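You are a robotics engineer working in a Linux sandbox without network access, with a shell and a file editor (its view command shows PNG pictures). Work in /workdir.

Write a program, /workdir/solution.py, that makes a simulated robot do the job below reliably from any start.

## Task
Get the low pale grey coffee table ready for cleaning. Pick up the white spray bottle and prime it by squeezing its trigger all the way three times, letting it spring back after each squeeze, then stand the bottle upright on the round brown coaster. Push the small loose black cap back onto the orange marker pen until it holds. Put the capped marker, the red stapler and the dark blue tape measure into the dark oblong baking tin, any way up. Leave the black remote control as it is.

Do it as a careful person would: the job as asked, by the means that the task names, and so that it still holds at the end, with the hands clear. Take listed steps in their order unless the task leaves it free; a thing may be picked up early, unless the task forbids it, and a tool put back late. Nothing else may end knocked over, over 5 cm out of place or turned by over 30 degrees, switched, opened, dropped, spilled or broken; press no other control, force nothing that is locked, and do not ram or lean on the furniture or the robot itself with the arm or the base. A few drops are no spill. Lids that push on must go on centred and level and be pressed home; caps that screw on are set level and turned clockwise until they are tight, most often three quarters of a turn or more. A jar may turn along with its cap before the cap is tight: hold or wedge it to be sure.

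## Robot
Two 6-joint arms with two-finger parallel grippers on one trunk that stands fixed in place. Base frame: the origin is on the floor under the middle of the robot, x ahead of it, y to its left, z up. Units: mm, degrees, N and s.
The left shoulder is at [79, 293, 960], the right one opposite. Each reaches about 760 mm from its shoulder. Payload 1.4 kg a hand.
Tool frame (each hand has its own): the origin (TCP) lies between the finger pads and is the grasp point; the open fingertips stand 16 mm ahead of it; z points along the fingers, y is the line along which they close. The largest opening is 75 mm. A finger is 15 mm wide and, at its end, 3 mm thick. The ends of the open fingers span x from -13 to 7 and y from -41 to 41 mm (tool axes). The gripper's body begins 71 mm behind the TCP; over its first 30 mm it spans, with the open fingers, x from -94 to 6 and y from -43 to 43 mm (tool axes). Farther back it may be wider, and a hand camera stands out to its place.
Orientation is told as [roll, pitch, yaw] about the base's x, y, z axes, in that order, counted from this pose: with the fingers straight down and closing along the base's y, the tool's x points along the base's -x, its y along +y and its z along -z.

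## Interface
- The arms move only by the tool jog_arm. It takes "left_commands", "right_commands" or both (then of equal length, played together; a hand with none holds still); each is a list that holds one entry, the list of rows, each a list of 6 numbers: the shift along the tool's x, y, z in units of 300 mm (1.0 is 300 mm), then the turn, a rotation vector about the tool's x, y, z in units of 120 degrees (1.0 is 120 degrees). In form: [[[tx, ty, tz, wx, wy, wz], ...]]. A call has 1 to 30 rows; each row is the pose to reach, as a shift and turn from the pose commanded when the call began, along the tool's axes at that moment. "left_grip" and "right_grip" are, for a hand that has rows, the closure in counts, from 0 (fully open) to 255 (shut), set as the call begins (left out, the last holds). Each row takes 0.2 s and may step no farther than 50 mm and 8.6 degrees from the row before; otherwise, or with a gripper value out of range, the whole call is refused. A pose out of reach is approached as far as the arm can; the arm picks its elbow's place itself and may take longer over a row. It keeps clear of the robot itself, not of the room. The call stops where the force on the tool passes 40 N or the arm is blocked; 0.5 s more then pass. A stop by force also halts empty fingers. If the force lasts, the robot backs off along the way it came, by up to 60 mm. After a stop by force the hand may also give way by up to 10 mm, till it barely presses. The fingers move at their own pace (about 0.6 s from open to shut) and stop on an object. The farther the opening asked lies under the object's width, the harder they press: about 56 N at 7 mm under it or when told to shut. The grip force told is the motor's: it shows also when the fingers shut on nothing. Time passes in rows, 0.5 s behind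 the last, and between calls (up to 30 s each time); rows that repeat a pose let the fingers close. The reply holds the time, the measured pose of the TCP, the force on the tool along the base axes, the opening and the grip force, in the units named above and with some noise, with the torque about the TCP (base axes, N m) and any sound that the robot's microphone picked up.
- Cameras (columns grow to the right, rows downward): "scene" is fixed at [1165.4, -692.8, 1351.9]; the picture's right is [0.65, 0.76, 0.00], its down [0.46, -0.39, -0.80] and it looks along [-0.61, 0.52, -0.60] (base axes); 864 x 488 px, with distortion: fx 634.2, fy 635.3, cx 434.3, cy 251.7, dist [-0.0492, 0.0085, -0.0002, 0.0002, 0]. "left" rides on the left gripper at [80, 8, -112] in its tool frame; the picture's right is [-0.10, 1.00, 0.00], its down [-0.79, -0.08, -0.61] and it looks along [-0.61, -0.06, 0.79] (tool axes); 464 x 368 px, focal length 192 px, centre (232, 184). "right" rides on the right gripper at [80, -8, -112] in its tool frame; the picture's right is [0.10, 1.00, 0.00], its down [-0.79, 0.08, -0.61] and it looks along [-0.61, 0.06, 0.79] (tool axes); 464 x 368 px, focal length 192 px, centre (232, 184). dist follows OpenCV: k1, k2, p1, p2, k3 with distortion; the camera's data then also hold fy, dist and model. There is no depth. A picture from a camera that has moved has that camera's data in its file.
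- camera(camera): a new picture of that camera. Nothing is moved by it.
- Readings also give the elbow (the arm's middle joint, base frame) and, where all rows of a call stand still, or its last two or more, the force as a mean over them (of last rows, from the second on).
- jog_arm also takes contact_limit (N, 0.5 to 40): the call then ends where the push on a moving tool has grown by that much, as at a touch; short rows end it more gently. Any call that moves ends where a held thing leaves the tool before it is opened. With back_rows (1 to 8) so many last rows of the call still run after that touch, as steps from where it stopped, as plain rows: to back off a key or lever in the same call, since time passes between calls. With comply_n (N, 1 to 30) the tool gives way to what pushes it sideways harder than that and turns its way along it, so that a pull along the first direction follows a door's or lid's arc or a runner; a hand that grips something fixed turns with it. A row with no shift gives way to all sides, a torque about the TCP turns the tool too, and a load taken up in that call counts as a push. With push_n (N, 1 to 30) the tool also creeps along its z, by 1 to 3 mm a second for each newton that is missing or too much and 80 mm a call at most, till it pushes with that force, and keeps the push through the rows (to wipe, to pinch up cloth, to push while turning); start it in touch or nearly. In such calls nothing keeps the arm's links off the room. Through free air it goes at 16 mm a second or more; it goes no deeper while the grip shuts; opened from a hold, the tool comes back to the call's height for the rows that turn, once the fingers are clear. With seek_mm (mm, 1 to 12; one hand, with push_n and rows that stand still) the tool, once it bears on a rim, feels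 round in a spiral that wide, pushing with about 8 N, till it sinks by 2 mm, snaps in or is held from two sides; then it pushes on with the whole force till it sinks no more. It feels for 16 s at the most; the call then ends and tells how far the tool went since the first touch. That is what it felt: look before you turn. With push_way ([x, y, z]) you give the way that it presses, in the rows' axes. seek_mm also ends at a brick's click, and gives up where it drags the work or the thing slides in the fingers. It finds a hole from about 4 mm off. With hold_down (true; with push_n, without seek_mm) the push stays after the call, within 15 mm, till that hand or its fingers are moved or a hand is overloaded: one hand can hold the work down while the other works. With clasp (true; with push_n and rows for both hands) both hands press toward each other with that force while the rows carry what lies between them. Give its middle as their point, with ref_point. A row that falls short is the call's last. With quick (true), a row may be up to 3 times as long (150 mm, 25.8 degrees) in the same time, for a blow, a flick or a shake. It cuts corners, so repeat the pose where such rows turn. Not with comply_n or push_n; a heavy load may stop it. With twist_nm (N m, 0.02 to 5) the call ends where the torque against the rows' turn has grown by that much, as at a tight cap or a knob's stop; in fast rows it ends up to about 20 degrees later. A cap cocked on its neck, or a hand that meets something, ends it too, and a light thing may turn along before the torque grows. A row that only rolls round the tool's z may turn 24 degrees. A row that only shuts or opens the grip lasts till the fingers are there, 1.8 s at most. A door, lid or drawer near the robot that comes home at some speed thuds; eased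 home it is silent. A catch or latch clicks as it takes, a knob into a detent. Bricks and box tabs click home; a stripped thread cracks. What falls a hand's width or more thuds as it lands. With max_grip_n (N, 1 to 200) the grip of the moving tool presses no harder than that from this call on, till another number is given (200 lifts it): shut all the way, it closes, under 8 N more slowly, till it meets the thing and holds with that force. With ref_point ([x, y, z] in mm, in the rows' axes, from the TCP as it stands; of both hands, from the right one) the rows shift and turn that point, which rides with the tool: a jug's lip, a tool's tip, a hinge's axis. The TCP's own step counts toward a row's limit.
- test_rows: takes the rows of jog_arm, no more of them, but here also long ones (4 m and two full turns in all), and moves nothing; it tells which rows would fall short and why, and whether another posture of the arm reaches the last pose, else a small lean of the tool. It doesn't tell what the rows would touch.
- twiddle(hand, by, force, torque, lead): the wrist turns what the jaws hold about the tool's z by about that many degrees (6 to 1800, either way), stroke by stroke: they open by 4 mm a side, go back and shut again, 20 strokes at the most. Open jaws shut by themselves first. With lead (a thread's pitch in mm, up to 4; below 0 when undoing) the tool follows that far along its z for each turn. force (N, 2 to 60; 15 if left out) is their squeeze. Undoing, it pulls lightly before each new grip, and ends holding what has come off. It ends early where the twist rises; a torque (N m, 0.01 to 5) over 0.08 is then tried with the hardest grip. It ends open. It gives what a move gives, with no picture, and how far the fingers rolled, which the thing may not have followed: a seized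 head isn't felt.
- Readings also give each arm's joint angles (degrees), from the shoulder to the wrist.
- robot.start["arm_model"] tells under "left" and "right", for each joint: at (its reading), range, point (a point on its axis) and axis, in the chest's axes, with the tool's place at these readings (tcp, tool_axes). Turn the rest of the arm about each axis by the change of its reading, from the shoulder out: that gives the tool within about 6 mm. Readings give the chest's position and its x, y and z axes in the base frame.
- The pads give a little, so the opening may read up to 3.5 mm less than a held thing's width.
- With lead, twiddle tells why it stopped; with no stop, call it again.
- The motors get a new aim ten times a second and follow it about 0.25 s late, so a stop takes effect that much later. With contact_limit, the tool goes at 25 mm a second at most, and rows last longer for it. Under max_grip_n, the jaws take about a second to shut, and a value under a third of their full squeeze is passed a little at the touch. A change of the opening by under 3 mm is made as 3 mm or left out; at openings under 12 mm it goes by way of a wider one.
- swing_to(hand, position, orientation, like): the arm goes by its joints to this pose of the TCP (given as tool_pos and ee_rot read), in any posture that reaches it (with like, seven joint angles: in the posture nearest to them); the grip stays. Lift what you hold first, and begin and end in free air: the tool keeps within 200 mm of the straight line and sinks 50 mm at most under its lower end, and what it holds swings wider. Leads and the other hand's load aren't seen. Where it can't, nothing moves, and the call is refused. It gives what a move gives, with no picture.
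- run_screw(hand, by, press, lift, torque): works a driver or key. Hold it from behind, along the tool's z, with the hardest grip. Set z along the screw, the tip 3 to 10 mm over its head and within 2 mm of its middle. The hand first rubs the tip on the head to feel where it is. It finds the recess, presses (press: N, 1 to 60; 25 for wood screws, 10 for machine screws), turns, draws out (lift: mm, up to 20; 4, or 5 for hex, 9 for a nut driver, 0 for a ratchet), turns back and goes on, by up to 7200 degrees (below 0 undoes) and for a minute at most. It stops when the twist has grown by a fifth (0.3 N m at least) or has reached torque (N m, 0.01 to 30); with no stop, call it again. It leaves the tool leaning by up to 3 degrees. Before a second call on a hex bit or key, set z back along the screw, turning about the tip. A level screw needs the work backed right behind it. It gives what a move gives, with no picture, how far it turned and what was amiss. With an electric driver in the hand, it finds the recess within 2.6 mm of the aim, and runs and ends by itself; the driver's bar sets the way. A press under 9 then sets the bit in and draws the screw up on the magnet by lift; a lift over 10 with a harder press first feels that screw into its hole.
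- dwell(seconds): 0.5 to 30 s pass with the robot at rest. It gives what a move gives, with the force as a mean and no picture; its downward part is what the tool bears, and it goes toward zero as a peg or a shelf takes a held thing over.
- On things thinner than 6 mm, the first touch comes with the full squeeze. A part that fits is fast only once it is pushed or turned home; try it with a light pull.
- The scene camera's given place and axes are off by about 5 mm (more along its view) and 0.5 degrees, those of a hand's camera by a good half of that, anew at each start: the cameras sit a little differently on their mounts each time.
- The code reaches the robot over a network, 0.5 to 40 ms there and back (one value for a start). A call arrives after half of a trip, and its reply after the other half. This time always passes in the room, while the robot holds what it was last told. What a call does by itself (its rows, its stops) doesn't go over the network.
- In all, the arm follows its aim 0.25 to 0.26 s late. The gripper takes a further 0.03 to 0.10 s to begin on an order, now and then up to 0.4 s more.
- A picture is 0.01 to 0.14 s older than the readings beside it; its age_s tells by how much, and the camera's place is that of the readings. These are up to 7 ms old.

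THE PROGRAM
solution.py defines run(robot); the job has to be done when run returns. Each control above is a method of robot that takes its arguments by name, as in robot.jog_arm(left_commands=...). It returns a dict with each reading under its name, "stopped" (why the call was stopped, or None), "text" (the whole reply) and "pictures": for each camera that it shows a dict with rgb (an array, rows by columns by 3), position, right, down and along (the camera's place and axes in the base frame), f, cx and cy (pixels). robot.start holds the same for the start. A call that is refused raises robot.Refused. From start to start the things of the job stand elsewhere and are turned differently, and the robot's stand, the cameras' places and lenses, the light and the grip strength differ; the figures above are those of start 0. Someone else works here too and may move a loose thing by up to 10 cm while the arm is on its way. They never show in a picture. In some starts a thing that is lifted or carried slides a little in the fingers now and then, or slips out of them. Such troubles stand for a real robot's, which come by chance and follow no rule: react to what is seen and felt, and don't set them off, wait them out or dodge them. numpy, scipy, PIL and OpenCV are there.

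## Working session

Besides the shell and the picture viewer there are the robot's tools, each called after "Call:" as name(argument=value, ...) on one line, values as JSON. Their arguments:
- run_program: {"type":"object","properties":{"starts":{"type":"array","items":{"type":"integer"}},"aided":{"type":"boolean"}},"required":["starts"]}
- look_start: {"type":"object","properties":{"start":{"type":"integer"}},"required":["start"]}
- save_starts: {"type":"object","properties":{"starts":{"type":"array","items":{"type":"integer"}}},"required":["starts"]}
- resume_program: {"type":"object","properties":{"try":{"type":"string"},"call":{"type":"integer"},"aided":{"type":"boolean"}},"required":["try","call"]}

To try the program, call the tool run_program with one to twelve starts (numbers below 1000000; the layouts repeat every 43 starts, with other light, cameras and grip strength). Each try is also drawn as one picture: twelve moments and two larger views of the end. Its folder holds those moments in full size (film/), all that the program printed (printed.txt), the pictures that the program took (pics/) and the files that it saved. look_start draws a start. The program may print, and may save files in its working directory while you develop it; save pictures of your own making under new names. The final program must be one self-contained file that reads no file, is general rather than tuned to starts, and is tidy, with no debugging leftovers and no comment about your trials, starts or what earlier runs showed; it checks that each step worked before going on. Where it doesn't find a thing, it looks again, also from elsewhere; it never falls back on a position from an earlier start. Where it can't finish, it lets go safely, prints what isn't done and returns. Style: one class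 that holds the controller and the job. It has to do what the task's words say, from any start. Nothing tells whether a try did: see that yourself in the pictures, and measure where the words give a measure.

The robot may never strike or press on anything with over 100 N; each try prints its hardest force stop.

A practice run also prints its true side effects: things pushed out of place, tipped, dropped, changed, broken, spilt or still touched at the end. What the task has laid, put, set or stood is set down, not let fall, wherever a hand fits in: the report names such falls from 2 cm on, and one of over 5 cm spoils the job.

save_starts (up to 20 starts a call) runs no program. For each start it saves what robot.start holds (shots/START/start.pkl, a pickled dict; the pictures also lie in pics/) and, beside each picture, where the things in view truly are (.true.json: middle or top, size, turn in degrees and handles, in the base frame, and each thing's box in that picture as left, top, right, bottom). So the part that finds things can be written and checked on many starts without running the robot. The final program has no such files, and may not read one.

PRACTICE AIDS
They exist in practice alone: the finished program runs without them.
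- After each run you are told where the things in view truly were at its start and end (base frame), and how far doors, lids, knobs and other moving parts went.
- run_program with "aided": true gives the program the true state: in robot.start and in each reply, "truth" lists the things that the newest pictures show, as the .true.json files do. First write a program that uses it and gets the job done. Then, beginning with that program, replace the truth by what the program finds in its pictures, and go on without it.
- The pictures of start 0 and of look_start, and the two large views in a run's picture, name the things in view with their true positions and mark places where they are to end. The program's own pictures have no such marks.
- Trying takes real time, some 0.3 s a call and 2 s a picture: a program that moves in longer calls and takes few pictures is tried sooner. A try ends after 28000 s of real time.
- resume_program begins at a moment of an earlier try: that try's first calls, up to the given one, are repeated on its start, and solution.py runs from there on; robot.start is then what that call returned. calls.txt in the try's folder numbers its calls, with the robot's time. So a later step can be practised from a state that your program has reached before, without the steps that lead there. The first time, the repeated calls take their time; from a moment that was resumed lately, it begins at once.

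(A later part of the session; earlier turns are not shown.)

Call:
run_program(starts=[30,31,32,33,34,35,36,37,38,39,40,41])

```text
start 30: the program ran to its end; ended at 401 s after 341 calls; force stops 0; side effects: none; picture: runs/047_start30/film.png
truly, at the start (base frame, mm): spray bottle middle [620.0, 46.0, 587.0], turned -89.0 degrees; spray bottle trigger middle [620.0, 83.0, 677.0], turned to -0.0 degrees (shut 0.0, open 20.0); coaster middle [614.0, -105.0, 455.0], turned 49.0 degrees; marker pen middle [471.0, -101.0, 459.0], turned 107.0 degrees; loaf tin middle [411.0, 147.0, 487.0], turned 93.0 degrees; stapler middle [315.0, -226.0, 468.0], turned -25.0 degrees; tape measure middle [534.0, 169.0, 485.0], turned -173.0 degrees; stapler arm middle [316.0, -227.0, 493.0], turned to -0.0 degrees (shut 0.0, open 9.0); marker cap middle [354.0, -50.0, 467.0], turned 0.0 degrees; coffee table middle [539.0, 200.0, 225.0], turned 0.0 degrees; remote control middle [729.0, -250.0, 461.0], turned 60.0 degrees
truly, at the end (base frame, mm): spray bottle middle [619.0, -101.0, 593.0], turned 146.0 degrees; spray bottle trigger middle [649.0, -121.0, 683.0], turned to -0.0 degrees (shut 0.0, open 20.0); coaster middle [614.0, -105.0, 455.0], turned 49.0 degrees; marker pen middle [383.0, 116.0, 463.0], turned 3.0 degrees; loaf tin middle [411.0, 147.0, 487.0], turned 92.0 degrees; stapler middle [427.0, 124.0, 472.0], turned 92.0 degrees; tape measure middle [414.0, 224.0, 489.0], turned -177.0 degrees
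truly, parts that move: spray bottle trigger turns from 0 (shut) to 20 (open) degrees: -0 at the start, -0 to 20 on the way, -0 at the end; stapler arm turns from 0 (shut) to 9 (open) degrees: -0 at the start, -0 to -0 on the way, -0 at the end
Mishaps: the bottle has been moved; the stapler has been moved
The job is done.

start 31: the program ran to its end; ended at 504 s after 496 calls; force stops 0; side effects: none; picture: runs/047_start31/film.png
truly, at the start (base frame, mm): spray bottle middle [504.0, 474.0, 587.0], turned 124.0 degrees; spray bottle trigger middle [524.0, 443.0, 677.0], turned to -0.0 degrees (shut 0.0, open 20.0); coaster middle [662.0, 321.0, 455.0], turned -150.0 degrees; marker pen middle [516.0, 172.0, 459.0], turned 153.0 degrees; loaf tin middle [363.0, 275.0, 487.0], turned -143.0 degrees; stapler middle [497.0, -62.0, 468.0], turned 176.0 degrees; tape measure middle [350.0, 474.0, 485.0], turned -97.0 degrees; marker cap middle [397.0, 126.0, 467.0], turned 45.0 degrees; stapler arm middle [496.0, -61.0, 493.0], turned to -0.0 degrees (shut 0.0, open 9.0); coffee table middle [351.0, 433.0, 225.0], turned 45.0 degrees
truly, at the end (base frame, mm): spray bottle middle [665.0, 322.0, 593.0], turned 157.0 degrees; spray bottle trigger middle [699.0, 308.0, 683.0], turned to -0.0 degrees (shut 0.0, open 20.0); coaster middle [662.0, 321.0, 455.0], turned -150.0 degrees; marker pen middle [363.0, 251.0, 463.0], turned -52.0 degrees; loaf tin middle [365.0, 275.0, 487.0], turned -143.0 degrees; stapler middle [337.0, 271.0, 472.0], turned -143.0 degrees; tape measure middle [430.0, 319.0, 489.0], turned 127.0 degrees; stapler arm middle [336.0, 270.0, 497.0], turned to -0.0 degrees (shut 0.0, open 9.0); coffee table middle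 [351.0, 433.0, 225.0], turned 45.0 degrees
truly, parts that move: spray bottle trigger turns from 0 (shut) to 20 (open) degrees: -0 at the start, -0 to 20 on the way, -0 at the end; stapler arm turns from 0 (shut) to 9 (open) degrees: -0 at the start, -0 to -0 on the way, -0 at the end
Mishaps: the cap doesn't hold
The job is done.

start 32: the program ran to its end; ended at 344 s after 281 calls; force stops 0; side effects: none; picture: runs/047_start32/film.png
truly, at the start (base frame, mm): spray bottle middle [379.0, -64.0, 587.0], turned 115.0 degrees; spray bottle trigger middle [394.0, -98.0, 677.0], turned to -0.0 degrees (shut 0.0, open 20.0); coaster middle [258.0, 73.0, 455.0], turned -70.0 degrees; marker pen middle [535.0, 151.0, 459.0], turned -72.0 degrees; loaf tin middle [592.0, -20.0, 487.0], turned 180.0 degrees; stapler middle [459.0, 355.0, 468.0], turned -119.0 degrees; tape measure middle [520.0, -269.0, 485.0], turned 110.0 degrees; stapler arm middle [459.0, 354.0, 493.0], turned to -0.0 degrees (shut 0.0, open 9.0); coffee table middle [467.0, -150.0, 225.0], turned 180.0 degrees; remote control middle [277.0, 300.0, 461.0], turned -120.0 degrees; marker cap middle [652.0, 100.0, 467.0], turned 180.0 degrees
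truly, at the end (base frame, mm): spray bottle middle [262.0, 72.0, 593.0], turned -43.0 degrees; spray bottle trigger middle [235.0, 97.0, 683.0], turned to -0.0 degrees (shut 0.0, open 20.0); coaster middle [258.0, 73.0, 455.0], turned -70.0 degrees; marker pen middle [405.0, 49.0, 459.0], turned -30.0 degrees; loaf tin middle [591.0, -17.0, 487.0], turned 179.0 degrees; stapler middle [614.0, -30.0, 472.0], turned -179.0 degrees; tape measure middle [525.0, 7.0, 489.0], turned 177.0 degrees; remote control middle [277.0, 300.0, 461.0], turned -120.0 degrees
truly, parts that move: spray bottle trigger turns from 0 (shut) to 20 (open) degrees: -0 at the start, -0 to 20 on the way, -0 at the end; stapler arm turns from 0 (shut) to 9 (open) degrees: -0 at the start, -0 to -0 on the way, -0 at the end
Mishaps: the arm can't follow its path; no way to get hold of the cap; the pen has no cap on
Not done: cap the pen; put the marker in the tin

start 33: the program ran to its end; ended at 321 s after 293 calls; force stops 0; side effects: none; picture: runs/047_start33/film.png
truly, at the start (base frame, mm): spray bottle middle [537.0, 22.0, 587.0], turned -115.0 degrees; spray bottle trigger middle [552.0, 56.0, 677.0], turned to -0.0 degrees (shut 0.0, open 20.0); coaster middle [604.0, -177.0, 455.0], turned 34.0 degrees; marker pen middle [437.0, -188.0, 459.0], turned 107.0 degrees; loaf tin middle [341.0, -1.0, 487.0], turned -5.0 degrees; stapler middle [373.0, -379.0, 468.0], turned 57.0 degrees; tape measure middle [434.0, 262.0, 485.0], turned 109.0 degrees; coffee table middle [505.0, 113.0, 225.0], turned 0.0 degrees; marker cap middle [320.0, -137.0, 467.0], turned 0.0 degrees; stapler arm middle [374.0, -378.0, 493.0], turned to -0.0 degrees (shut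 0.0, open 9.0)
truly, at the end (base frame, mm): spray bottle middle [609.0, -174.0, 593.0], turned 147.0 degrees; spray bottle trigger middle [640.0, -194.0, 683.0], turned to -0.0 degrees (shut 0.0, open 20.0); coaster middle [604.0, -177.0, 455.0], turned 34.0 degrees; marker pen middle [314.0, 20.0, 463.0], turned 85.0 degrees; loaf tin middle [341.0, -1.0, 487.0], turned -5.0 degrees; stapler middle [319.0, -8.0, 472.0], turned -5.0 degrees; tape measure middle [417.0, -11.0, 489.0], turned 85.0 degrees
truly, parts that move: spray bottle trigger turns from 0 (shut) to 20 (open) degrees: -0 at the start, -0 to 20 on the way, -0 at the end; stapler arm turns from 0 (shut) to 9 (open) degrees: -0 at the start, -0 to -0 on the way, -0 at the end
The job is done.

start 34: the program ran to its end; ended at 351 s after 311 calls; force stops 0; side effects: none; picture: runs/047_start34/film.png
truly, at the start (base frame, mm): spray bottle middle [605.0, 98.0, 587.0], turned -98.0 degrees; spray bottle trigger middle [610.0, 135.0, 677.0], turned to -0.0 degrees (shut 0.0, open 20.0); coaster middle [602.0, -52.0, 455.0], turned 91.0 degrees; marker pen middle [362.0, -101.0, 459.0], turned 107.0 degrees; loaf tin middle [275.0, 111.0, 487.0], turned -1.0 degrees; stapler middle [377.0, -235.0, 468.0], turned 11.0 degrees; tape measure middle [301.0, 234.0, 485.0], turned 100.0 degrees; stapler arm middle [378.0, -235.0, 493.0], turned to -0.0 degrees (shut 0.0, open 9.0); marker cap middle [245.0, -50.0, 467.0], turned 0.0 degrees; coffee table middle [430.0, 200.0, 225.0], turned 0.0 degrees
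truly, at the end (base frame, mm): spray bottle middle [606.0, -54.0, 593.0], turned -48.0 degrees; spray bottle trigger middle [581.0, -26.0, 683.0], turned to -0.0 degrees (shut 0.0, open 20.0); coaster middle [602.0, -52.0, 455.0], turned 91.0 degrees; marker pen middle [246.0, 78.0, 463.0], turned 88.0 degrees; loaf tin middle [275.0, 111.0, 487.0], turned -1.0 degrees; stapler middle [244.0, 126.0, 472.0], turned 1.0 degrees; tape measure middle [356.0, 105.0, 489.0], turned 91.0 degrees
truly, parts that move: spray bottle trigger turns from 0 (shut) to 20 (open) degrees: -0 at the start, -0 to 20 on the way, -0 at the end; stapler arm turns from 0 (shut) to 9 (open) degrees: -0 at the start, -0 to -0 on the way, -0 at the end
The job is done.

start 35: the program ran to its end; ended at 404 s after 374 calls; force stops 0; side effects: none; picture: runs/047_start35/film.png
truly, at the start (base frame, mm): spray bottle middle [543.0, 90.0, 587.0], turned -111.0 degrees; spray bottle trigger middle [556.0, 125.0, 677.0], turned to -0.0 degrees (shut 0.0, open 20.0); coaster middle [663.0, 17.0, 455.0], turned -10.0 degrees; marker pen middle [437.0, -67.0, 459.0], turned 107.0 degrees; loaf tin middle [326.0, 148.0, 487.0], turned 77.0 degrees; stapler middle [446.0, -295.0, 468.0], turned 175.0 degrees; tape measure middle [500.0, 226.0, 485.0], turned -81.0 degrees; coffee table middle [505.0, 234.0, 225.0], turned 0.0 degrees; marker cap middle [320.0, -16.0, 467.0], turned 0.0 degrees; stapler arm middle [445.0, -295.0, 493.0], turned to -0.0 degrees (shut 0.0, open 9.0)
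truly, at the end (base frame, mm): spray bottle middle [664.0, 21.0, 593.0], turned -152.0 degrees; spray bottle trigger middle [696.0, 38.0, 683.0], turned to -0.0 degrees (shut 0.0, open 20.0); coaster middle [663.0, 17.0, 455.0], turned -10.0 degrees; marker pen middle [307.0, 177.0, 463.0], turned -13.0 degrees; loaf tin middle [326.0, 147.0, 487.0], turned 76.0 degrees; stapler middle [349.0, 172.0, 472.0], turned -103.0 degrees; tape measure middle [312.0, 65.0, 489.0], turned 166.0 degrees
truly, parts that move: spray bottle trigger turns from 0 (shut) to 20 (open) degrees: -0 at the start, -0 to 20 on the way, -0 at the end; stapler arm turns from 0 (shut) to 9 (open) degrees: -0 at the start, -0 to -0 on the way, -0 at the end
Mishaps: the bottle slipped from the fingers; the pen has been moved; the stapler slipped from the fingers
The job is done.

start 36: the program ran to its end; ended at 357 s after 325 calls; force stops 0; side effects: none; picture: runs/047_start36/film.png
truly, at the start (base frame, mm): spray bottle middle [678.0, 100.0, 587.0], turned 72.0 degrees; spray bottle trigger middle [667.0, 65.0, 677.0], turned to -0.0 degrees (shut 0.0, open 20.0); coaster middle [677.0, -112.0, 455.0], turned 177.0 degrees; marker pen middle [456.0, -151.0, 459.0], turned 108.0 degrees; loaf tin middle [399.0, 20.0, 487.0], turned 0.0 degrees; stapler middle [519.0, -392.0, 468.0], turned 119.0 degrees; tape measure middle [522.0, 132.0, 485.0], turned 146.0 degrees; marker cap middle [339.0, -100.0, 467.0], turned 0.0 degrees; coffee table middle [524.0, 150.0, 225.0], turned 0.0 degrees; stapler arm middle [518.0, -391.0, 493.0], turned to -0.0 degrees (shut 0.0, open 9.0)
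truly, at the end (base frame, mm): spray bottle middle [679.0, -105.0, 593.0], turned 3.0 degrees; spray bottle trigger middle [643.0, -106.0, 683.0], turned to -0.0 degrees (shut 0.0, open 20.0); coaster middle [677.0, -112.0, 455.0], turned 177.0 degrees; loaf tin middle [399.0, 17.0, 487.0], turned 1.0 degrees; stapler middle [425.0, 1.0, 472.0], turned -178.0 degrees; tape measure middle [316.0, 6.0, 489.0], turned 90.0 degrees
truly, parts that move: spray bottle trigger turns from 0 (shut) to 20 (open) degrees: -0 at the start, -0 to 20 on the way, -0 at the end; stapler arm turns from 0 (shut) to 9 (open) degrees: -0 at the start, -0 to 0.1 on the way, -0 at the end
Mishaps: the pen doesn't show in front of the cap
The job is done.

start 37: the program ran to its end; ended at 326 s after 269 calls; force stops 0; side effects: none; picture: runs/047_start37/film.png
truly, at the start (base frame, mm): spray bottle middle [626.0, 196.0, 587.0], turned -8.0 degrees; spray bottle trigger middle [589.0, 202.0, 677.0], turned to -0.0 degrees (shut 0.0, open 20.0); coaster middle [612.0, -50.0, 455.0], turned -118.0 degrees; marker pen middle [387.0, -69.0, 459.0], turned 107.0 degrees; loaf tin middle [361.0, 115.0, 487.0], turned -178.0 degrees; stapler middle [276.0, -272.0, 468.0], turned 164.0 degrees; tape measure middle [248.0, 266.0, 485.0], turned 122.0 degrees; marker cap middle [270.0, -18.0, 467.0], turned 0.0 degrees; stapler arm middle [275.0, -272.0, 493.0], turned to -0.0 degrees (shut 0.0, open 9.0); coffee table middle [455.0, 232.0, 225.0], turned 0.0 degrees; remote control middle [645.0, -218.0, 461.0], turned 60.0 degrees
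truly, at the end (base frame, mm): spray bottle middle [610.0, -53.0, 593.0], turned -4.0 degrees; spray bottle trigger middle [573.0, -50.0, 683.0], turned to -0.0 degrees (shut 0.0, open 20.0); coaster middle [612.0, -50.0, 455.0], turned -118.0 degrees; marker pen middle [334.0, 131.0, 463.0], turned 91.0 degrees; loaf tin middle [361.0, 115.0, 487.0], turned -178.0 degrees; stapler middle [340.0, 97.0, 472.0], turned -178.0 degrees; tape measure middle [442.0, 113.0, 489.0], turned 92.0 degrees
truly, parts that move: spray bottle trigger turns from 0 (shut) to 20 (open) degrees: -0 at the start, -0 to 20 on the way, -0 at the end; stapler arm turns from 0 (shut) to 9 (open) degrees: -0 at the start, -0 to -0 on the way, -0 at the end
The job is done.

start 38: the program ran to its end; ended at 334 s after 304 calls; force stops 0; side effects: none; picture: runs/047_start38/film.png
truly, at the start (base frame, mm): spray bottle middle [631.0, 115.0, 587.0], turned 7.0 degrees; spray bottle trigger middle [594.0, 110.0, 677.0], turned to -0.0 degrees (shut 0.0, open 20.0); coaster middle [642.0, -25.0, 455.0], turned -131.0 degrees; marker pen middle [437.0, -21.0, 459.0], turned 108.0 degrees; loaf tin middle [401.0, 142.0, 487.0], turned -178.0 degrees; stapler middle [465.0, -279.0, 468.0], turned -67.0 degrees; tape measure middle [485.0, 282.0, 485.0], turned -173.0 degrees; stapler arm middle [466.0, -280.0, 493.0], turned to -0.0 degrees (shut 0.0, open 9.0); marker cap middle [320.0, 30.0, 467.0], turned 0.0 degrees; coffee table middle [505.0, 280.0, 225.0], turned 0.0 degrees; remote control middle [695.0, -170.0, 461.0], turned 60.0 degrees
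truly, at the end (base frame, mm): spray bottle middle [645.0, -24.0, 593.0], turned -33.0 degrees; spray bottle trigger middle [614.0, -4.0, 683.0], turned to -0.0 degrees (shut 0.0, open 20.0); coaster middle [642.0, -25.0, 455.0], turned -131.0 degrees; marker pen middle [388.0, 157.0, 463.0], turned -85.0 degrees; loaf tin middle [401.0, 142.0, 487.0], turned -178.0 degrees; stapler middle [373.0, 129.0, 472.0], turned 6.0 degrees; tape measure middle [483.0, 136.0, 489.0], turned 93.0 degrees
truly, parts that move: spray bottle trigger turns from 0 (shut) to 20 (open) degrees: -0 at the start, -0 to 20 on the way, -0 at the end; stapler arm turns from 0 (shut) to 9 (open) degrees: -0 at the start, -0 to -0 on the way, -0 at the end
Mishaps: the stapler slipped from the fingers
The job is done.

start 39: the program ran to its end; ended at 361 s after 301 calls; force stops 0; side effects: none; picture: runs/047_start39/film.png
truly, at the start (base frame, mm): spray bottle middle [611.0, 169.0, 587.0], turned 0.0 degrees; spray bottle trigger middle [574.0, 169.0, 677.0], turned to -0.0 degrees (shut 0.0, open 20.0); coaster middle [687.0, 26.0, 455.0], turned 30.0 degrees; marker pen middle [597.0, -111.0, 459.0], turned 152.0 degrees; loaf tin middle [348.0, -16.0, 487.0], turned -161.0 degrees; stapler middle [518.0, -262.0, 468.0], turned 39.0 degrees; tape measure middle [285.0, 206.0, 485.0], turned 124.0 degrees; stapler arm middle [519.0, -261.0, 493.0], turned to -0.0 degrees (shut 0.0, open 9.0); marker cap middle [479.0, -158.0, 467.0], turned 45.0 degrees
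truly, at the end (base frame, mm): spray bottle middle [688.0, 30.0, 593.0], turned 6.0 degrees; spray bottle trigger middle [652.0, 26.0, 683.0], turned to -0.0 degrees (shut 0.0, open 20.0); coaster middle [687.0, 26.0, 455.0], turned 30.0 degrees; marker pen middle [339.0, -39.0, 463.0], turned -71.0 degrees; loaf tin middle [348.0, -16.0, 487.0], turned -161.0 degrees; stapler middle [323.0, -14.0, 472.0], turned 20.0 degrees; tape measure middle [425.0, 6.0, 489.0], turned 110.0 degrees
truly, parts that move: spray bottle trigger turns from 0 (shut) to 20 (open) degrees: -0 at the start, -0 to 20 on the way, -0 at the end; stapler arm turns from 0 (shut) to 9 (open) degrees: -0 at the start, -0 to -0 on the way, -0 at the end
The job is done.

start 40: the program ran to its end; ended at 308 s after 282 calls; force stops 0; side effects: none; picture: runs/047_start40/film.png
truly, at the start (base frame, mm): spray bottle middle [592.0, 131.0, 587.0], turned 64.0 degrees; spray bottle trigger middle [576.0, 98.0, 677.0], turned to -0.0 degrees (shut 0.0, open 20.0); coaster middle [554.0, -10.0, 455.0], turned 103.0 degrees; marker pen middle [437.0, -171.0, 459.0], turned 107.0 degrees; loaf tin middle [309.0, 27.0, 487.0], turned 174.0 degrees; stapler middle [269.0, -288.0, 468.0], turned 2.0 degrees; tape measure middle [460.0, 221.0, 485.0], turned -81.0 degrees; marker cap middle [320.0, -120.0, 467.0], turned 0.0 degrees; stapler arm middle [270.0, -288.0, 493.0], turned to -0.0 degrees (shut 0.0, open 9.0); coffee table middle [505.0, 130.0, 225.0], turned 0.0 degrees
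truly, at the end (base frame, mm): spray bottle middle [555.0, -2.0, 593.0], turned 5.0 degrees; spray bottle trigger middle [519.0, -5.0, 683.0], turned to -0.0 degrees (shut 0.0, open 20.0); coaster middle [554.0, -10.0, 455.0], turned 103.0 degrees; marker pen middle [280.0, 50.0, 463.0], turned -95.0 degrees; loaf tin middle [309.0, 27.0, 487.0], turned 174.0 degrees; stapler middle [281.0, 11.0, 472.0], turned -6.0 degrees; tape measure middle [385.0, 14.0, 489.0], turned -96.0 degrees
truly, parts that move: spray bottle trigger turns from 0 (shut) to 20 (open) degrees: -0 at the start, -0 to 20 on the way, -0 at the end; stapler arm turns from 0 (shut) to 9 (open) degrees: -0 at the start, -0 to -0 on the way, -0 at the end
The job is done.

start 41: the program ran to its end; ended at 343 s after 290 calls; force stops 0; side effects: none; picture: runs/047_start41/film.png
truly, at the start (base frame, mm): spray bottle middle [597.0, 18.0, 587.0], turned 64.0 degrees; spray bottle trigger middle [581.0, -15.0, 677.0], turned to -0.0 degrees (shut 0.0, open 20.0); coaster middle [560.0, -127.0, 455.0], turned -179.0 degrees; marker pen middle [412.0, -101.0, 459.0], turned 107.0 degrees; loaf tin middle [303.0, 111.0, 487.0], turned -1.0 degrees; stapler middle [296.0, -253.0, 468.0], turned 44.0 degrees; tape measure middle [405.0, 275.0, 485.0], turned 2.0 degrees; stapler arm middle [297.0, -252.0, 493.0], turned to -0.0 degrees (shut 0.0, open 9.0); marker cap middle [295.0, -50.0, 467.0], turned 0.0 degrees; coffee table middle [480.0, 200.0, 225.0], turned 0.0 degrees; remote control middle [670.0, -250.0, 461.0], turned 60.0 degrees
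truly, at the end (base frame, mm): spray bottle middle [565.0, -126.0, 593.0], turned 6.0 degrees; spray bottle trigger middle [529.0, -130.0, 683.0], turned to -0.0 degrees (shut 0.0, open 20.0); coaster middle [560.0, -127.0, 455.0], turned -179.0 degrees; marker pen middle [290.0, 144.0, 463.0], turned 93.0 degrees; loaf tin middle [304.0, 111.0, 487.0], turned -1.0 degrees; stapler middle [281.0, 95.0, 472.0], turned -1.0 degrees; tape measure middle [384.0, 107.0, 489.0], turned -90.0 degrees
truly, parts that move: spray bottle trigger turns from 0 (shut) to 20 (open) degrees: -0 at the start, -0 to 20 on the way, -0 at the end; stapler arm turns from 0 (shut) to 9 (open) degrees: -0 at the start, -0 to -0 on the way, -0 at the end
Mishaps: the pen has been moved
The job is done.
```

```bash
cd /workdir && ls runs/047_start32 runs/047_start32/film && cat runs/047_start32/printed.txt && cat ends2.py && timeout 100 python ends2.py 047 1
```

```text
runs/047_start32:
calls.txt
film
film.png
pics
printed.txt
solution.py

runs/047_start32/film:
00_0s.png
01_65s.png
02_93s.png
03_141s.png
04_180s.png
05_203s.png
06_203s.png
07_248s.png
08_295s.png
09_331s.png
10_339s.png
11_344s.png
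Mishaps: the arm can't follow its path; no way to get hold of the cap; the pen has no cap on
Not done: cap the pen; put the marker in the tin
import sys,glob,cv2,numpy as np
ims=[]
for d in sorted(glob.glob(f'/workdir/runs/{sys.argv[1]}_*')):
    fs=sorted(f for f in glob.glob(d+'/pics/*.png') if 'scene' not in f)
    for k in map(int,sys.argv[2:] or [1]):
        c=cv2.imread(fs[-k]);c=np.clip(255*(c/255.)**.7,0,255).astype(np.uint8);cv2.putText(c,d.split('_')[-1]+' '+fs[-k].split('/')[-1],(5,22),0,.6,(0,255,255),2);ims.append(c)
while len(ims)%4: ims.append(ims[0]*0)
cv2.imwrite('/workdir/v/o.jpg',np.vstack([np.hstack(ims[i:i+4]) for i in range(0,len(ims),4)]))
```

View /workdir/runs/047_start32/film.png

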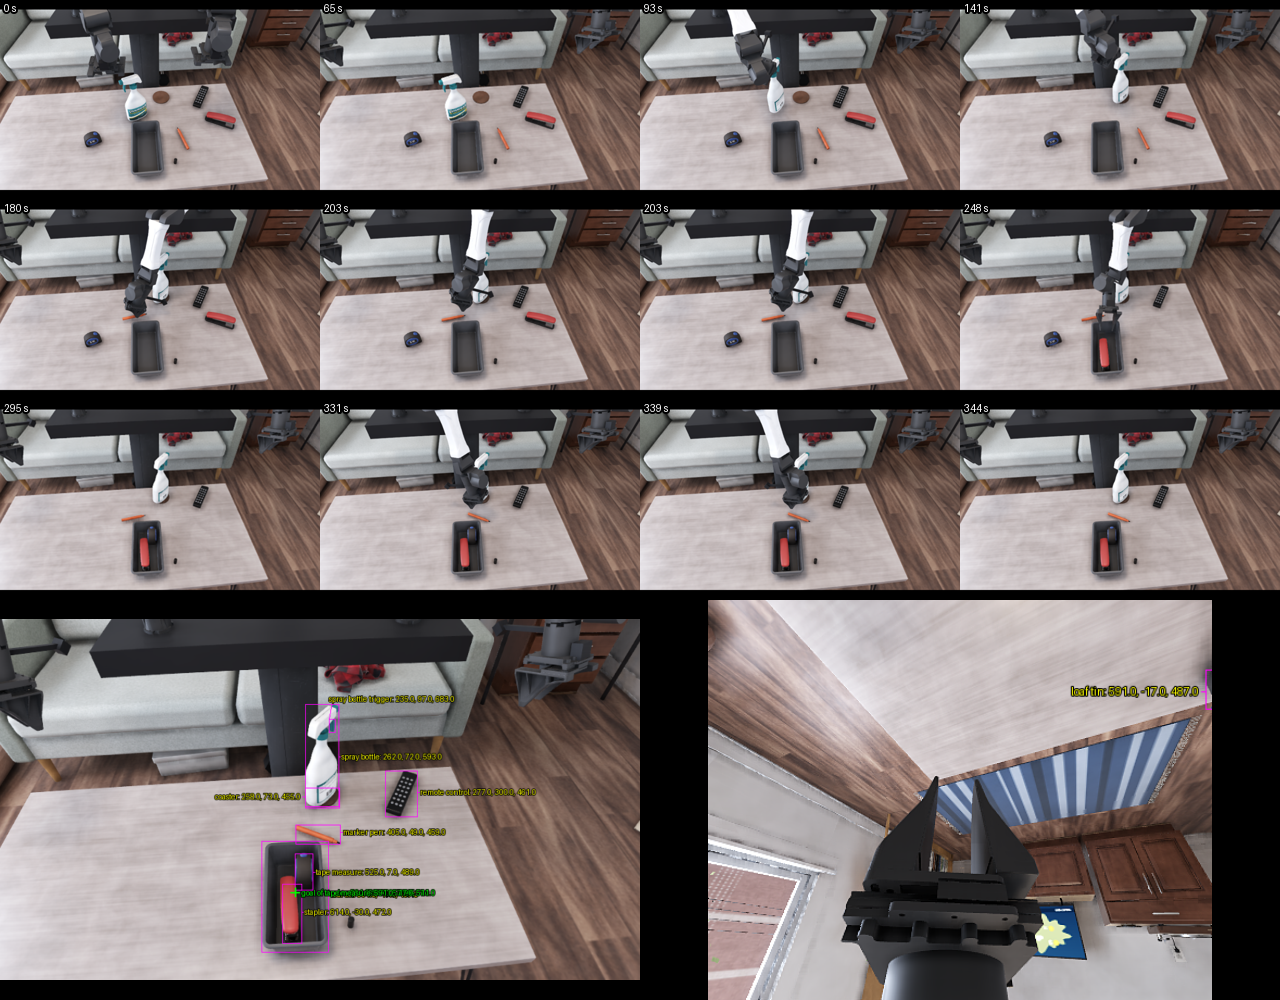

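View /workdir/v/o.jpg

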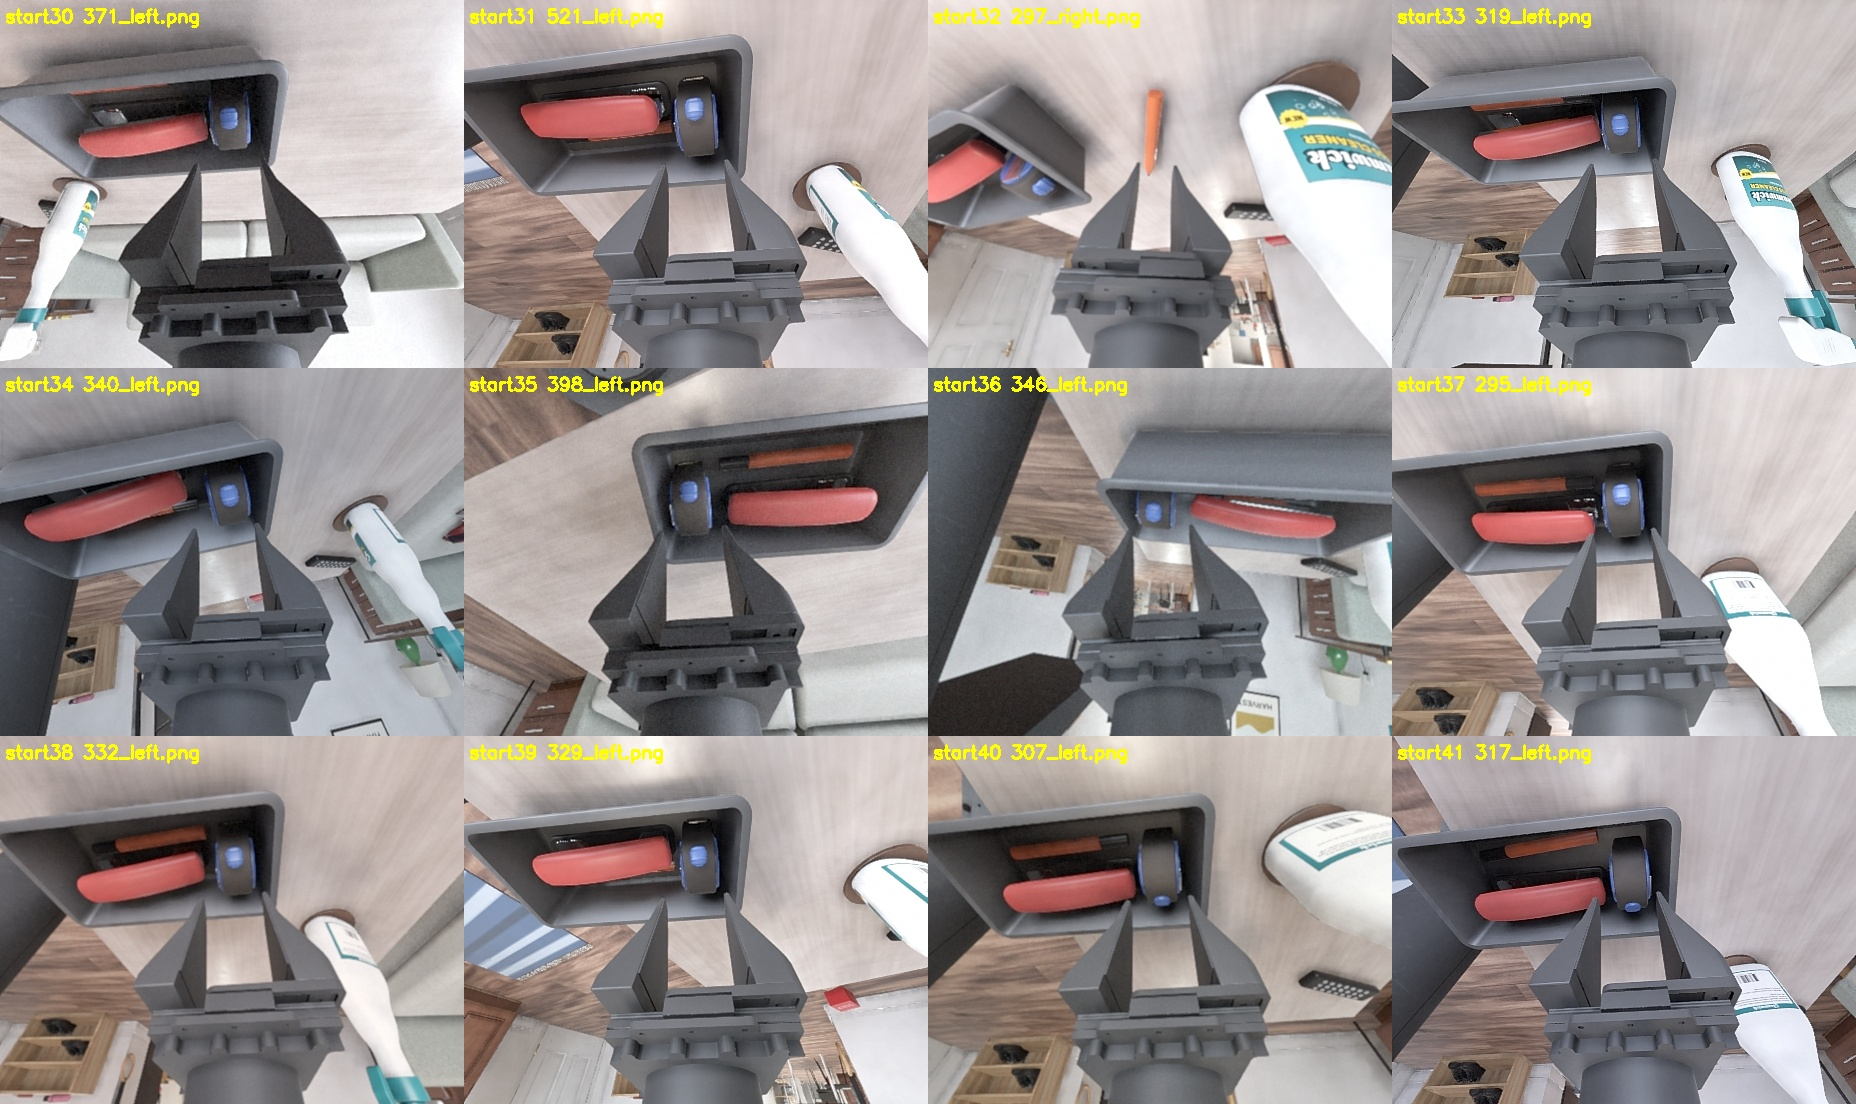

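```bash
cd /workdir && cat src/i_cap.py src/k_job.py
```

```text
    # The pen: one hand holds its butt, the other the cap, and they meet in the air.

    def fetch_pen_and_cap(self):
        """Gets the two into different hands; returns the pen's hand and the cap's."""
        def by(name, wanted):
            def purpose(hand, grip, _):
                """The cap must not hide the nib from its hand's camera. The pen's
                nib had best point to the camera's side, and stand well out."""
                sideways, _, forward, place = grip.pose[2]
                if hand != wanted:
                    return np.inf
                if name == "cap":
                    hiding = abs(0.58 * sideways - 0.81 * forward)
                    deep = np.linalg.norm(grip.pose[:2, 3]) < 5.5
                    return 0.6 * ramp(hiding, 0.5, 0.85) if deep and hiding < 0.88 else np.inf
                if sideways > 0:
                    out = 45 * forward - place
                    stands_out = out > 8 and place < -5 and forward > -0.55
                    return 1.5 * ramp(out, 35, 8) if stands_out else np.inf
                return 1.5 if place < -32 and forward > -0.1 else np.inf

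            return purpose

        def cost(name, hand):
            holder = self.things[name].holder
            if holder:
                return min(by(name, hand)(holder, self.hold(holder), 0), 25)
            return min(self.best_take(name, by(name, hand))[0], 15 if name == "cap" else 10)

        self.locate("pen", "cap")
        hand = min(SIDE, key=lambda hand: (
            cost("pen", hand) + cost("cap", OTHER[hand]) + 3 * self.arms[hand].pen_tries))
        self.arms[hand].pen_tries += 1
        purposes = {"pen": by("pen", hand), "cap": by("cap", OTHER[hand])}
        for name, purpose in purposes.items():
            if not self.serves(name, purpose):
                self.ready(name, purpose)
        for name, purpose in purposes.items():
            self.fetch(name, purpose)
        if not self.serves("pen", purposes["pen"]):
            raise RuntimeError("the pen sits badly in the fingers")
        return hand, OTHER[hand]

    def blindness(self, postures, obstacles):
        """How badly (0 to 1) the scene camera would show the cap's mouth at given joint
        readings: it should look across the view of the cap's hand, with nothing in line."""
        hand, eye = self.things["cap"].holder, self.eye("scene")[:3, 3]
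        tool = self.links(hand, postures[hand])[6]
        mouth = tool @ self.things["cap"].pose @ shift(z=-15.5)
        ray = solid(None, *(eye + way * (mouth[:3, 3] - eye) + np.r_[np.eye(3), [-np.ones(3)]] / 9
                            for way in (0.5, 1.4)))
        arms = [part for hand, joints in postures.items()
                for part in arm_shape(self.links(hand, joints), 14)]
        sideways = unit(np.cross(mouth[:3, 2], mouth[:3, 3] - eye))
        across = np.linalg.norm(np.cross(sideways, tool[:3, 1]))
        return max(ramp(gap([ray], arms + obstacles, 6), 6, 0), ramp(across, 0.7, 0.2))

    def plan_mating(self, hand, other):
        """The joint readings of both arms with the cap home, where they can press it hard."""
        frames = np.tile(np.eye(4), (9000, 1, 1))
        frames[:, :3, :3] = Rotation.random(len(frames), self.random).as_matrix()
        frames[:, :3, 3] = self.random.uniform([270, -200, 580], [540, 200, 820], (len(frames), 3))
        spins, obstacles = turn(Z, range(0, 360, 15)), self.obstacles(*SIDE)

        def postures(hand, middle, sign):
            """For each frame of the cap's mouth: a cost; joints there, drawn back, their give."""
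            where, tools = np.repeat(frames, len(spins), axis=0), spins @ self.hold(hand).pose
            joints, drawn = (
                self.readings_for(hand, (frames[:, None] @ shift(z=z) @ tools).reshape(-1, 4, 4))
                for z in (middle, middle + 60 * (sign < 0)))
            give = yielding(link_poses(hand, joints), where[:, :3, 3], sign * where[:, :3, 2])
            costs = (sum(strain(hand, near) for near in (joints, drawn, joints + MOST_PUSH * give))
                     + self.distrust(hand, joints)
                     + 0.3 * RAD * (give**2 * STIFFNESS).sum(axis=1) + (joints[:, 4] / 70) ** 4)
            costs = np.where(np.isfinite(costs), costs, np.inf).reshape(len(frames), -1)
            picks = costs.argmin(axis=1) + len(spins) * np.arange(len(frames))
            return costs.min(axis=1), np.stack([joints, drawn, give], axis=1)[picks]

        def judge(*sides):
            sides = dict(zip((hand, other), sides))
            if any(self.room(hand, joints, 14, obstacles, self.load(hand)) < 30
                   for hand, side in sides.items() for joints in side[:2]):
                return np.inf
            halfway = {hand: (side[0] + side[1]) / 2 for hand, side in sides.items()}
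            cost = 1.5 * self.blindness(halfway, obstacles)
            for force in range(0, MOST_PUSH + 1, 2):
                aims = {hand: side[0] + force * side[2] for hand, side in sides.items()}
                if self.leeway(aims) < 8:
                    return np.inf if force < 18 else cost + (MOST_PUSH + 2 - force) / 3
            return cost

        pen_costs, pen_sides = postures(hand, -MOUTH, 1)
        cap_costs, cap_sides = postures(other, 15.5, -1)
        costs = pen_costs + cap_costs + self.outlying(frames[:, :2, 3]) / 40 + frames[:, 2, 3] / 300
        cost, pen_side, cap_side = cheapest(zip(costs, pen_sides, cap_sides), judge, 1500, 80)
        LOG('mating plan', round(cost,2), pen_side is not None and (self.blindness({hand: pen_side[0], other: (cap_side[0]+cap_side[1])/2}, obstacles), pen_side[0], cap_side[0]))  #DEV
        if cost == np.inf:
            LOG('NOPATH', self.hold(hand).pose[2].round(2), self.hold(other).pose[2].round(2), np.isfinite(costs).sum())  #DEV
            self.empty_hands()
            raise RuntimeError("no place to cap the pen")
        return pen_side[0], cap_side[0]

    def home(self):
        """Where the cap's mouth is to go, as the cap's hand last saw the pen."""
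        return self.pose("pen") @ self.tip @ shift(z=MOUTH)

    def seating(self):
        """How far the cap's mouth is to the side of its home on the pen, and short of it."""
        x, y, z = carry(inverse(self.home()) @ self.pose("cap"), -15.5 * Z)
        return np.hypot(x, y), z

    def in_line(self, short, tool):
        """The pose nearest to a given one at which the cap's tool holds it in line with the pen."""
        home, held = self.home(), self.things["cap"].pose
        spin = heading((inverse(home) @ tool @ held)[:2, 0])
        return home @ shift(z=15.5 + short) @ turn(Z, spin) @ inverse(held)

    def draw_cap_back(self, short):
        """Takes the cap along the pen's axis till its mouth is so far short of home."""
        hand, way = self.things["cap"].holder, (short - self.seating()[1]) * self.pose("pen")[:3, 2]
        self.line(hand, shift(*way) @ self.tool(hand), 5)

    def sight_tip(self, camera):
        """Looks along the cap at the pen's tip, trusting little else on where that is sideways."""
        view = self.picture(camera)
        seen = "pen" in self.study(view)
        _, eye, clear = self.sight(view, "pen")
        fit = fit_shape(view, PEN_TIP, inverse(eye) @ self.pose("pen"),
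                        np.diag([3, 3, 0, 4, 4, 1.5]) ** 2, clear, "pen")
        LOG('tip', fit and (round(fit.quality,2), round(fit.shown,2), round(fit.surprise,1), fit.twist.round(1)))  #DEV
        self.tip = from_twist(fit.twist) if is_sound(fit) else np.eye(4)
        SHOW(self, view)  #DEV
        return seen or is_sound(fit)

    def face_off(self, hand, other):
        """Brings pen and cap to where they are to meet, still well apart."""
        pen_joints, cap_joints = self.plan_mating(hand, other)
        self.tip = np.eye(4)
        self.make_way(other, pen_joints, 130)
        self.move(hand, pen_joints)
        self.check_load(hand)
        self.move(other, self.in_line(60, self.links(other, cap_joints)[6]))
        self.check_load(other)

    def line_up(self, hand, other):
        """Brings the cap's mouth just in front of the nib."""
        misses = 0
        for short in (36, 26, 25, 24, 24, 24, 24):
            self.loosen("pen")
            self.loosen("cap")
            for camera in ("scene", hand):
                self.look(camera)
            seen = self.sight_tip(other)
            aside, away = self.seating()
            LOG('line up', seen, round(aside,1), round(away,1))  #DEV
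            misses += not seen
            if misses > 2:
                raise self.mishap(other, "the pen doesn't show in front of the cap")
            if seen and aside < 1.6 and away < 28:
                break
            self.line(other, self.in_line(short if seen else 40, self.tool(other)), 5)

    def presser(self, hand, other):
        """A function that presses cap and pen together with some forces in turn, and
        leans the cap by some angles meanwhile (both in the pen's axes).

        It commands the joints as far beyond home as they give under each force.
        """
        home, tool = self.home(), self.in_line(0, self.tool(other))
        rim, rest, sag = home @ shift(z=9), self.aim(hand), self.arms[other].sag
        gives = {arm: np.array([yielding(self.links(arm), home[:3, 3], sign * way)
                                for way in home[:3, :3].T])
                 for arm, sign in ((hand, 1), (other, -1))}

        def bear(forces, leans=(0 * Z,)):
            tools = np.array([rim @ from_twist(np.r_[lean, 0 * Z]) @ inverse(rim) @ tool
                              for lean in leans])
            leaning = self.readings_for(other, tools)
            leaning[np.isnan(leaning).any(axis=1)] = self.joints(other)
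            rests = {hand: rest, other: leaning + sag}
            return self.send({arm: tool_at(arm, rests[arm] + forces @ gives[arm]) for arm in rests})

        return bear

    def feel_in(self, bear):
        """Leans the cap and draws its rim across the pen's nose, one way after
        another, till it slips over; returns whether it did."""
        stopped, rows = bear(np.outer(np.linspace(0, 1.5, 4), Z)), range(1, 21)
        side = np.interp(rows, [0, 4, 6, 12, 16, 19], [0, -2, -2, 2, 2, 0])
        lean = np.interp(rows, [0, 5, 12, 17], [0, 6, 6, 0])
        push = np.interp(rows, [0, 2, 12, 17], [1, 0, 0.3, 2.5])
        for stroke in range(7):
            if stroke:
                way = turn(Z, 137 * stroke)[:3, 0]
                stopped = bear(np.outer(side, way) + np.outer(push, Z),
                               np.outer(lean, np.cross(Z, way)))
            aside, away = self.seating()
            LOG('seat', stroke, np.round(self.seating(),1))  #DEV
            if stopped or aside > 9 or away > 21:
                break
            if away <= ENTERED + stroke / 2:
                return aside < 7
        return False

    def press_home(self, hand, other):
        """Slides the cap over the nib and presses ever harder, rocking it so that it doesn't jam.

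        Returns whether it snapped on and then stands a light pull.
        """
        sag = self.arms[other].sag
        for short in (19, 13, 6):
            self.line(other, self.in_line(short, self.tool(other)), 3)
            self.arms[other].sag = sag
            LOG('slide', np.round(self.seating(),1))  #DEV
        bear, push, self.heard = self.presser(hand, other), FIRST_PUSH, ""
        entered = self.feel_in(bear)
        while entered and push < MOST_PUSH and "snap" not in self.heard:
            aside, away = self.seating()
            if aside > 9 + push / 10 or away < -7 - push / 2:
                break  # The cap has slipped past the pen's nose.
            rocking = ramp(push, 3, 9) * np.interp(range(10), [-1, 1, 7, 9], [0, 3.5, 3.5, 0])
            leans = rocking[:, None] * turn(Z, 45 * np.arange(10) + 40 * push)[:, :3, 0]
            try:
                if bear(np.outer(push + np.minimum(range(1, 11), 3), Z), leans):
                    return "snap" in self.heard
            except RuntimeError as trouble:
                self.troubles.append(str(trouble))
                break
            push += 3
            LOG('push', push, np.round(self.seating(),1))  #DEV
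        bear(np.outer(np.linspace(push, 0, push // 2 + 2), Z))
        if "snap" not in self.heard:
            return False
        slack = self.seating()[1]
        bear(np.outer([-1, -2, -3, -3], Z))
        LOG('pull', round(slack,1), np.round(self.seating(),1))  #DEV
        holds = self.seating()[1] < slack + 8
        bear(np.outer([-2, -1, 0], Z))
        return holds

    def cap_pen(self):
        if "marker" in self.things:
            return
        hand, other = self.fetch_pen_and_cap()
        self.face_off(hand, other)
        CHECK(self, 'faced')  #DEV
        for miss in (0, 4, -4, 0):
            self.line_up(hand, other)
            # Pictures tell least along the view of the cap's hand, so a retry aims off that way.
            unsure = np.cross(Z, (inverse(self.home()) @ self.tool(other))[:3, 1])
            self.tip = self.tip @ shift(*miss * unsure)
            if self.press_home(hand, other):
                break
            self.draw_cap_back(36)
        else:
            mishap = self.mishap(other, "the cap doesn't hold")
            if self.arms[other].rest:
                # Pictures don't show which end of a fallen cap is open.
                self.things["cap"].pose = self.things["cap"].pose @ turn(X, 180)
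            elif self.troubles.count(str(mishap)) % 2:
                self.empty_hands()
            raise mishap
        self.register("marker", self.things["pen"].pose, np.zeros((6, 6)), hand)
        del self.things["pen"], self.things["cap"]
        self.arms[hand].held, self.arms[other].held = "marker", None
        self.set_grip(other, 36)
        self.glide(other, self.tool(other) @ shift(z=-50), 10)
        self.loosen("marker")
        self.look(other)

    # The job.

    def withdraw(self):
        """Draws the hands back from whatever they were at."""
        if {arm.held for arm in self.arms.values()} == {"pen", "cap"}:
            aside, away = self.seating()
            if aside < 30 and away < 50:
                self.draw_cap_back(60)
        for hand, arm in sorted(self.arms.items(), key=lambda entry: entry[1].held is not None):
            tool, obstacles, load = self.tool(hand), self.obstacles(hand), self.load(hand)

            def room(pose):
                joints = self.solve(hand, pose, 3)
                return -np.inf if joints is None else min(
                    20, self.room(hand, joints, self.opening(hand), obstacles, load))

            goal = max([shift(z=way) @ tool if arm.held else tool @ shift(z=-way)
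                        for way in (0, 25, 50, 75, 100)], key=room)
            if apart(tool, goal)[0] > 1:
                arm.sag = np.zeros(6)
                self.line(hand, goal, 10)

    def look_about(self):
        """Finds out anew where things are, but for those already sought in vain."""
        self.look("scene")
        for name, thing in list(self.things.items()):
            if thing.lost and not thing.sought:
                self.find(name)

    def attempt(self, step, tries=ATTEMPTS):
        """Does a step, looking about and starting it anew after any mishap."""
        for mishaps in range(tries):
            for action in [self.withdraw, self.look_about] * (mishaps > 0) + [step]:
                try:
                    action()
                    if action is step:
                        return True
                except Exception as trouble:
                    self.troubles.append(str(trouble))
                    LOG('TROUBLE', trouble if isinstance(trouble, RuntimeError) else 'BUG ' + repr(trouble), [(f.name,f.lineno) for f in traceback.extract_tb(trouble.__traceback__)[1:]])  #DEV
        return False

    def clear_hands(self):
        self.withdraw()
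        for hand in SIDE:
            self.park(hand)

    def check_bottle(self):
        """Makes sure that the bottle still stands on the coaster."""
        self.clear_hands()
        self.look("scene")
        self.stand_bottle(ON_COASTER)

    def perform(self, step, tries):
        """Does a step; if that fails for good, it leaves the hands empty and returns False."""
        done = self.attempt(step, tries)
        if not done and not self.attempt(self.empty_hands, 4):
            self.attempt(self.sink_loads, 2)
        return done

    def run(self):
        steps = {"prime the bottle": self.prime_bottle,
                 "stand the bottle on the coaster": self.stand_bottle,
                 "cap the pen": self.cap_pen,
                 "put the marker in the tin": lambda: self.stow("marker"),
                 "put the stapler in the tin": lambda: self.stow("stapler"),
                 "put the tape measure in the tin": lambda: self.stow("tape"),
                 "leave the bottle on the coaster": self.check_bottle}
        undone = list(steps)
        if self.attempt(self.survey):
            for tries in (ATTEMPTS, ATTEMPTS // 2):
                for title in list(undone):
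                    CHECK(self, title.split()[0] + title.split()[2])  #DEV
                    if self.perform(steps[title], tries):
                        undone.remove(title)
        self.attempt(self.clear_hands)
        if self.troubles:
            print("Mishaps:", "; ".join(dict.fromkeys(self.troubles)))
        print("Not done: " + "; ".join(undone) if undone else "The job is done.")


def run(robot):
    Job(robot).run()
```

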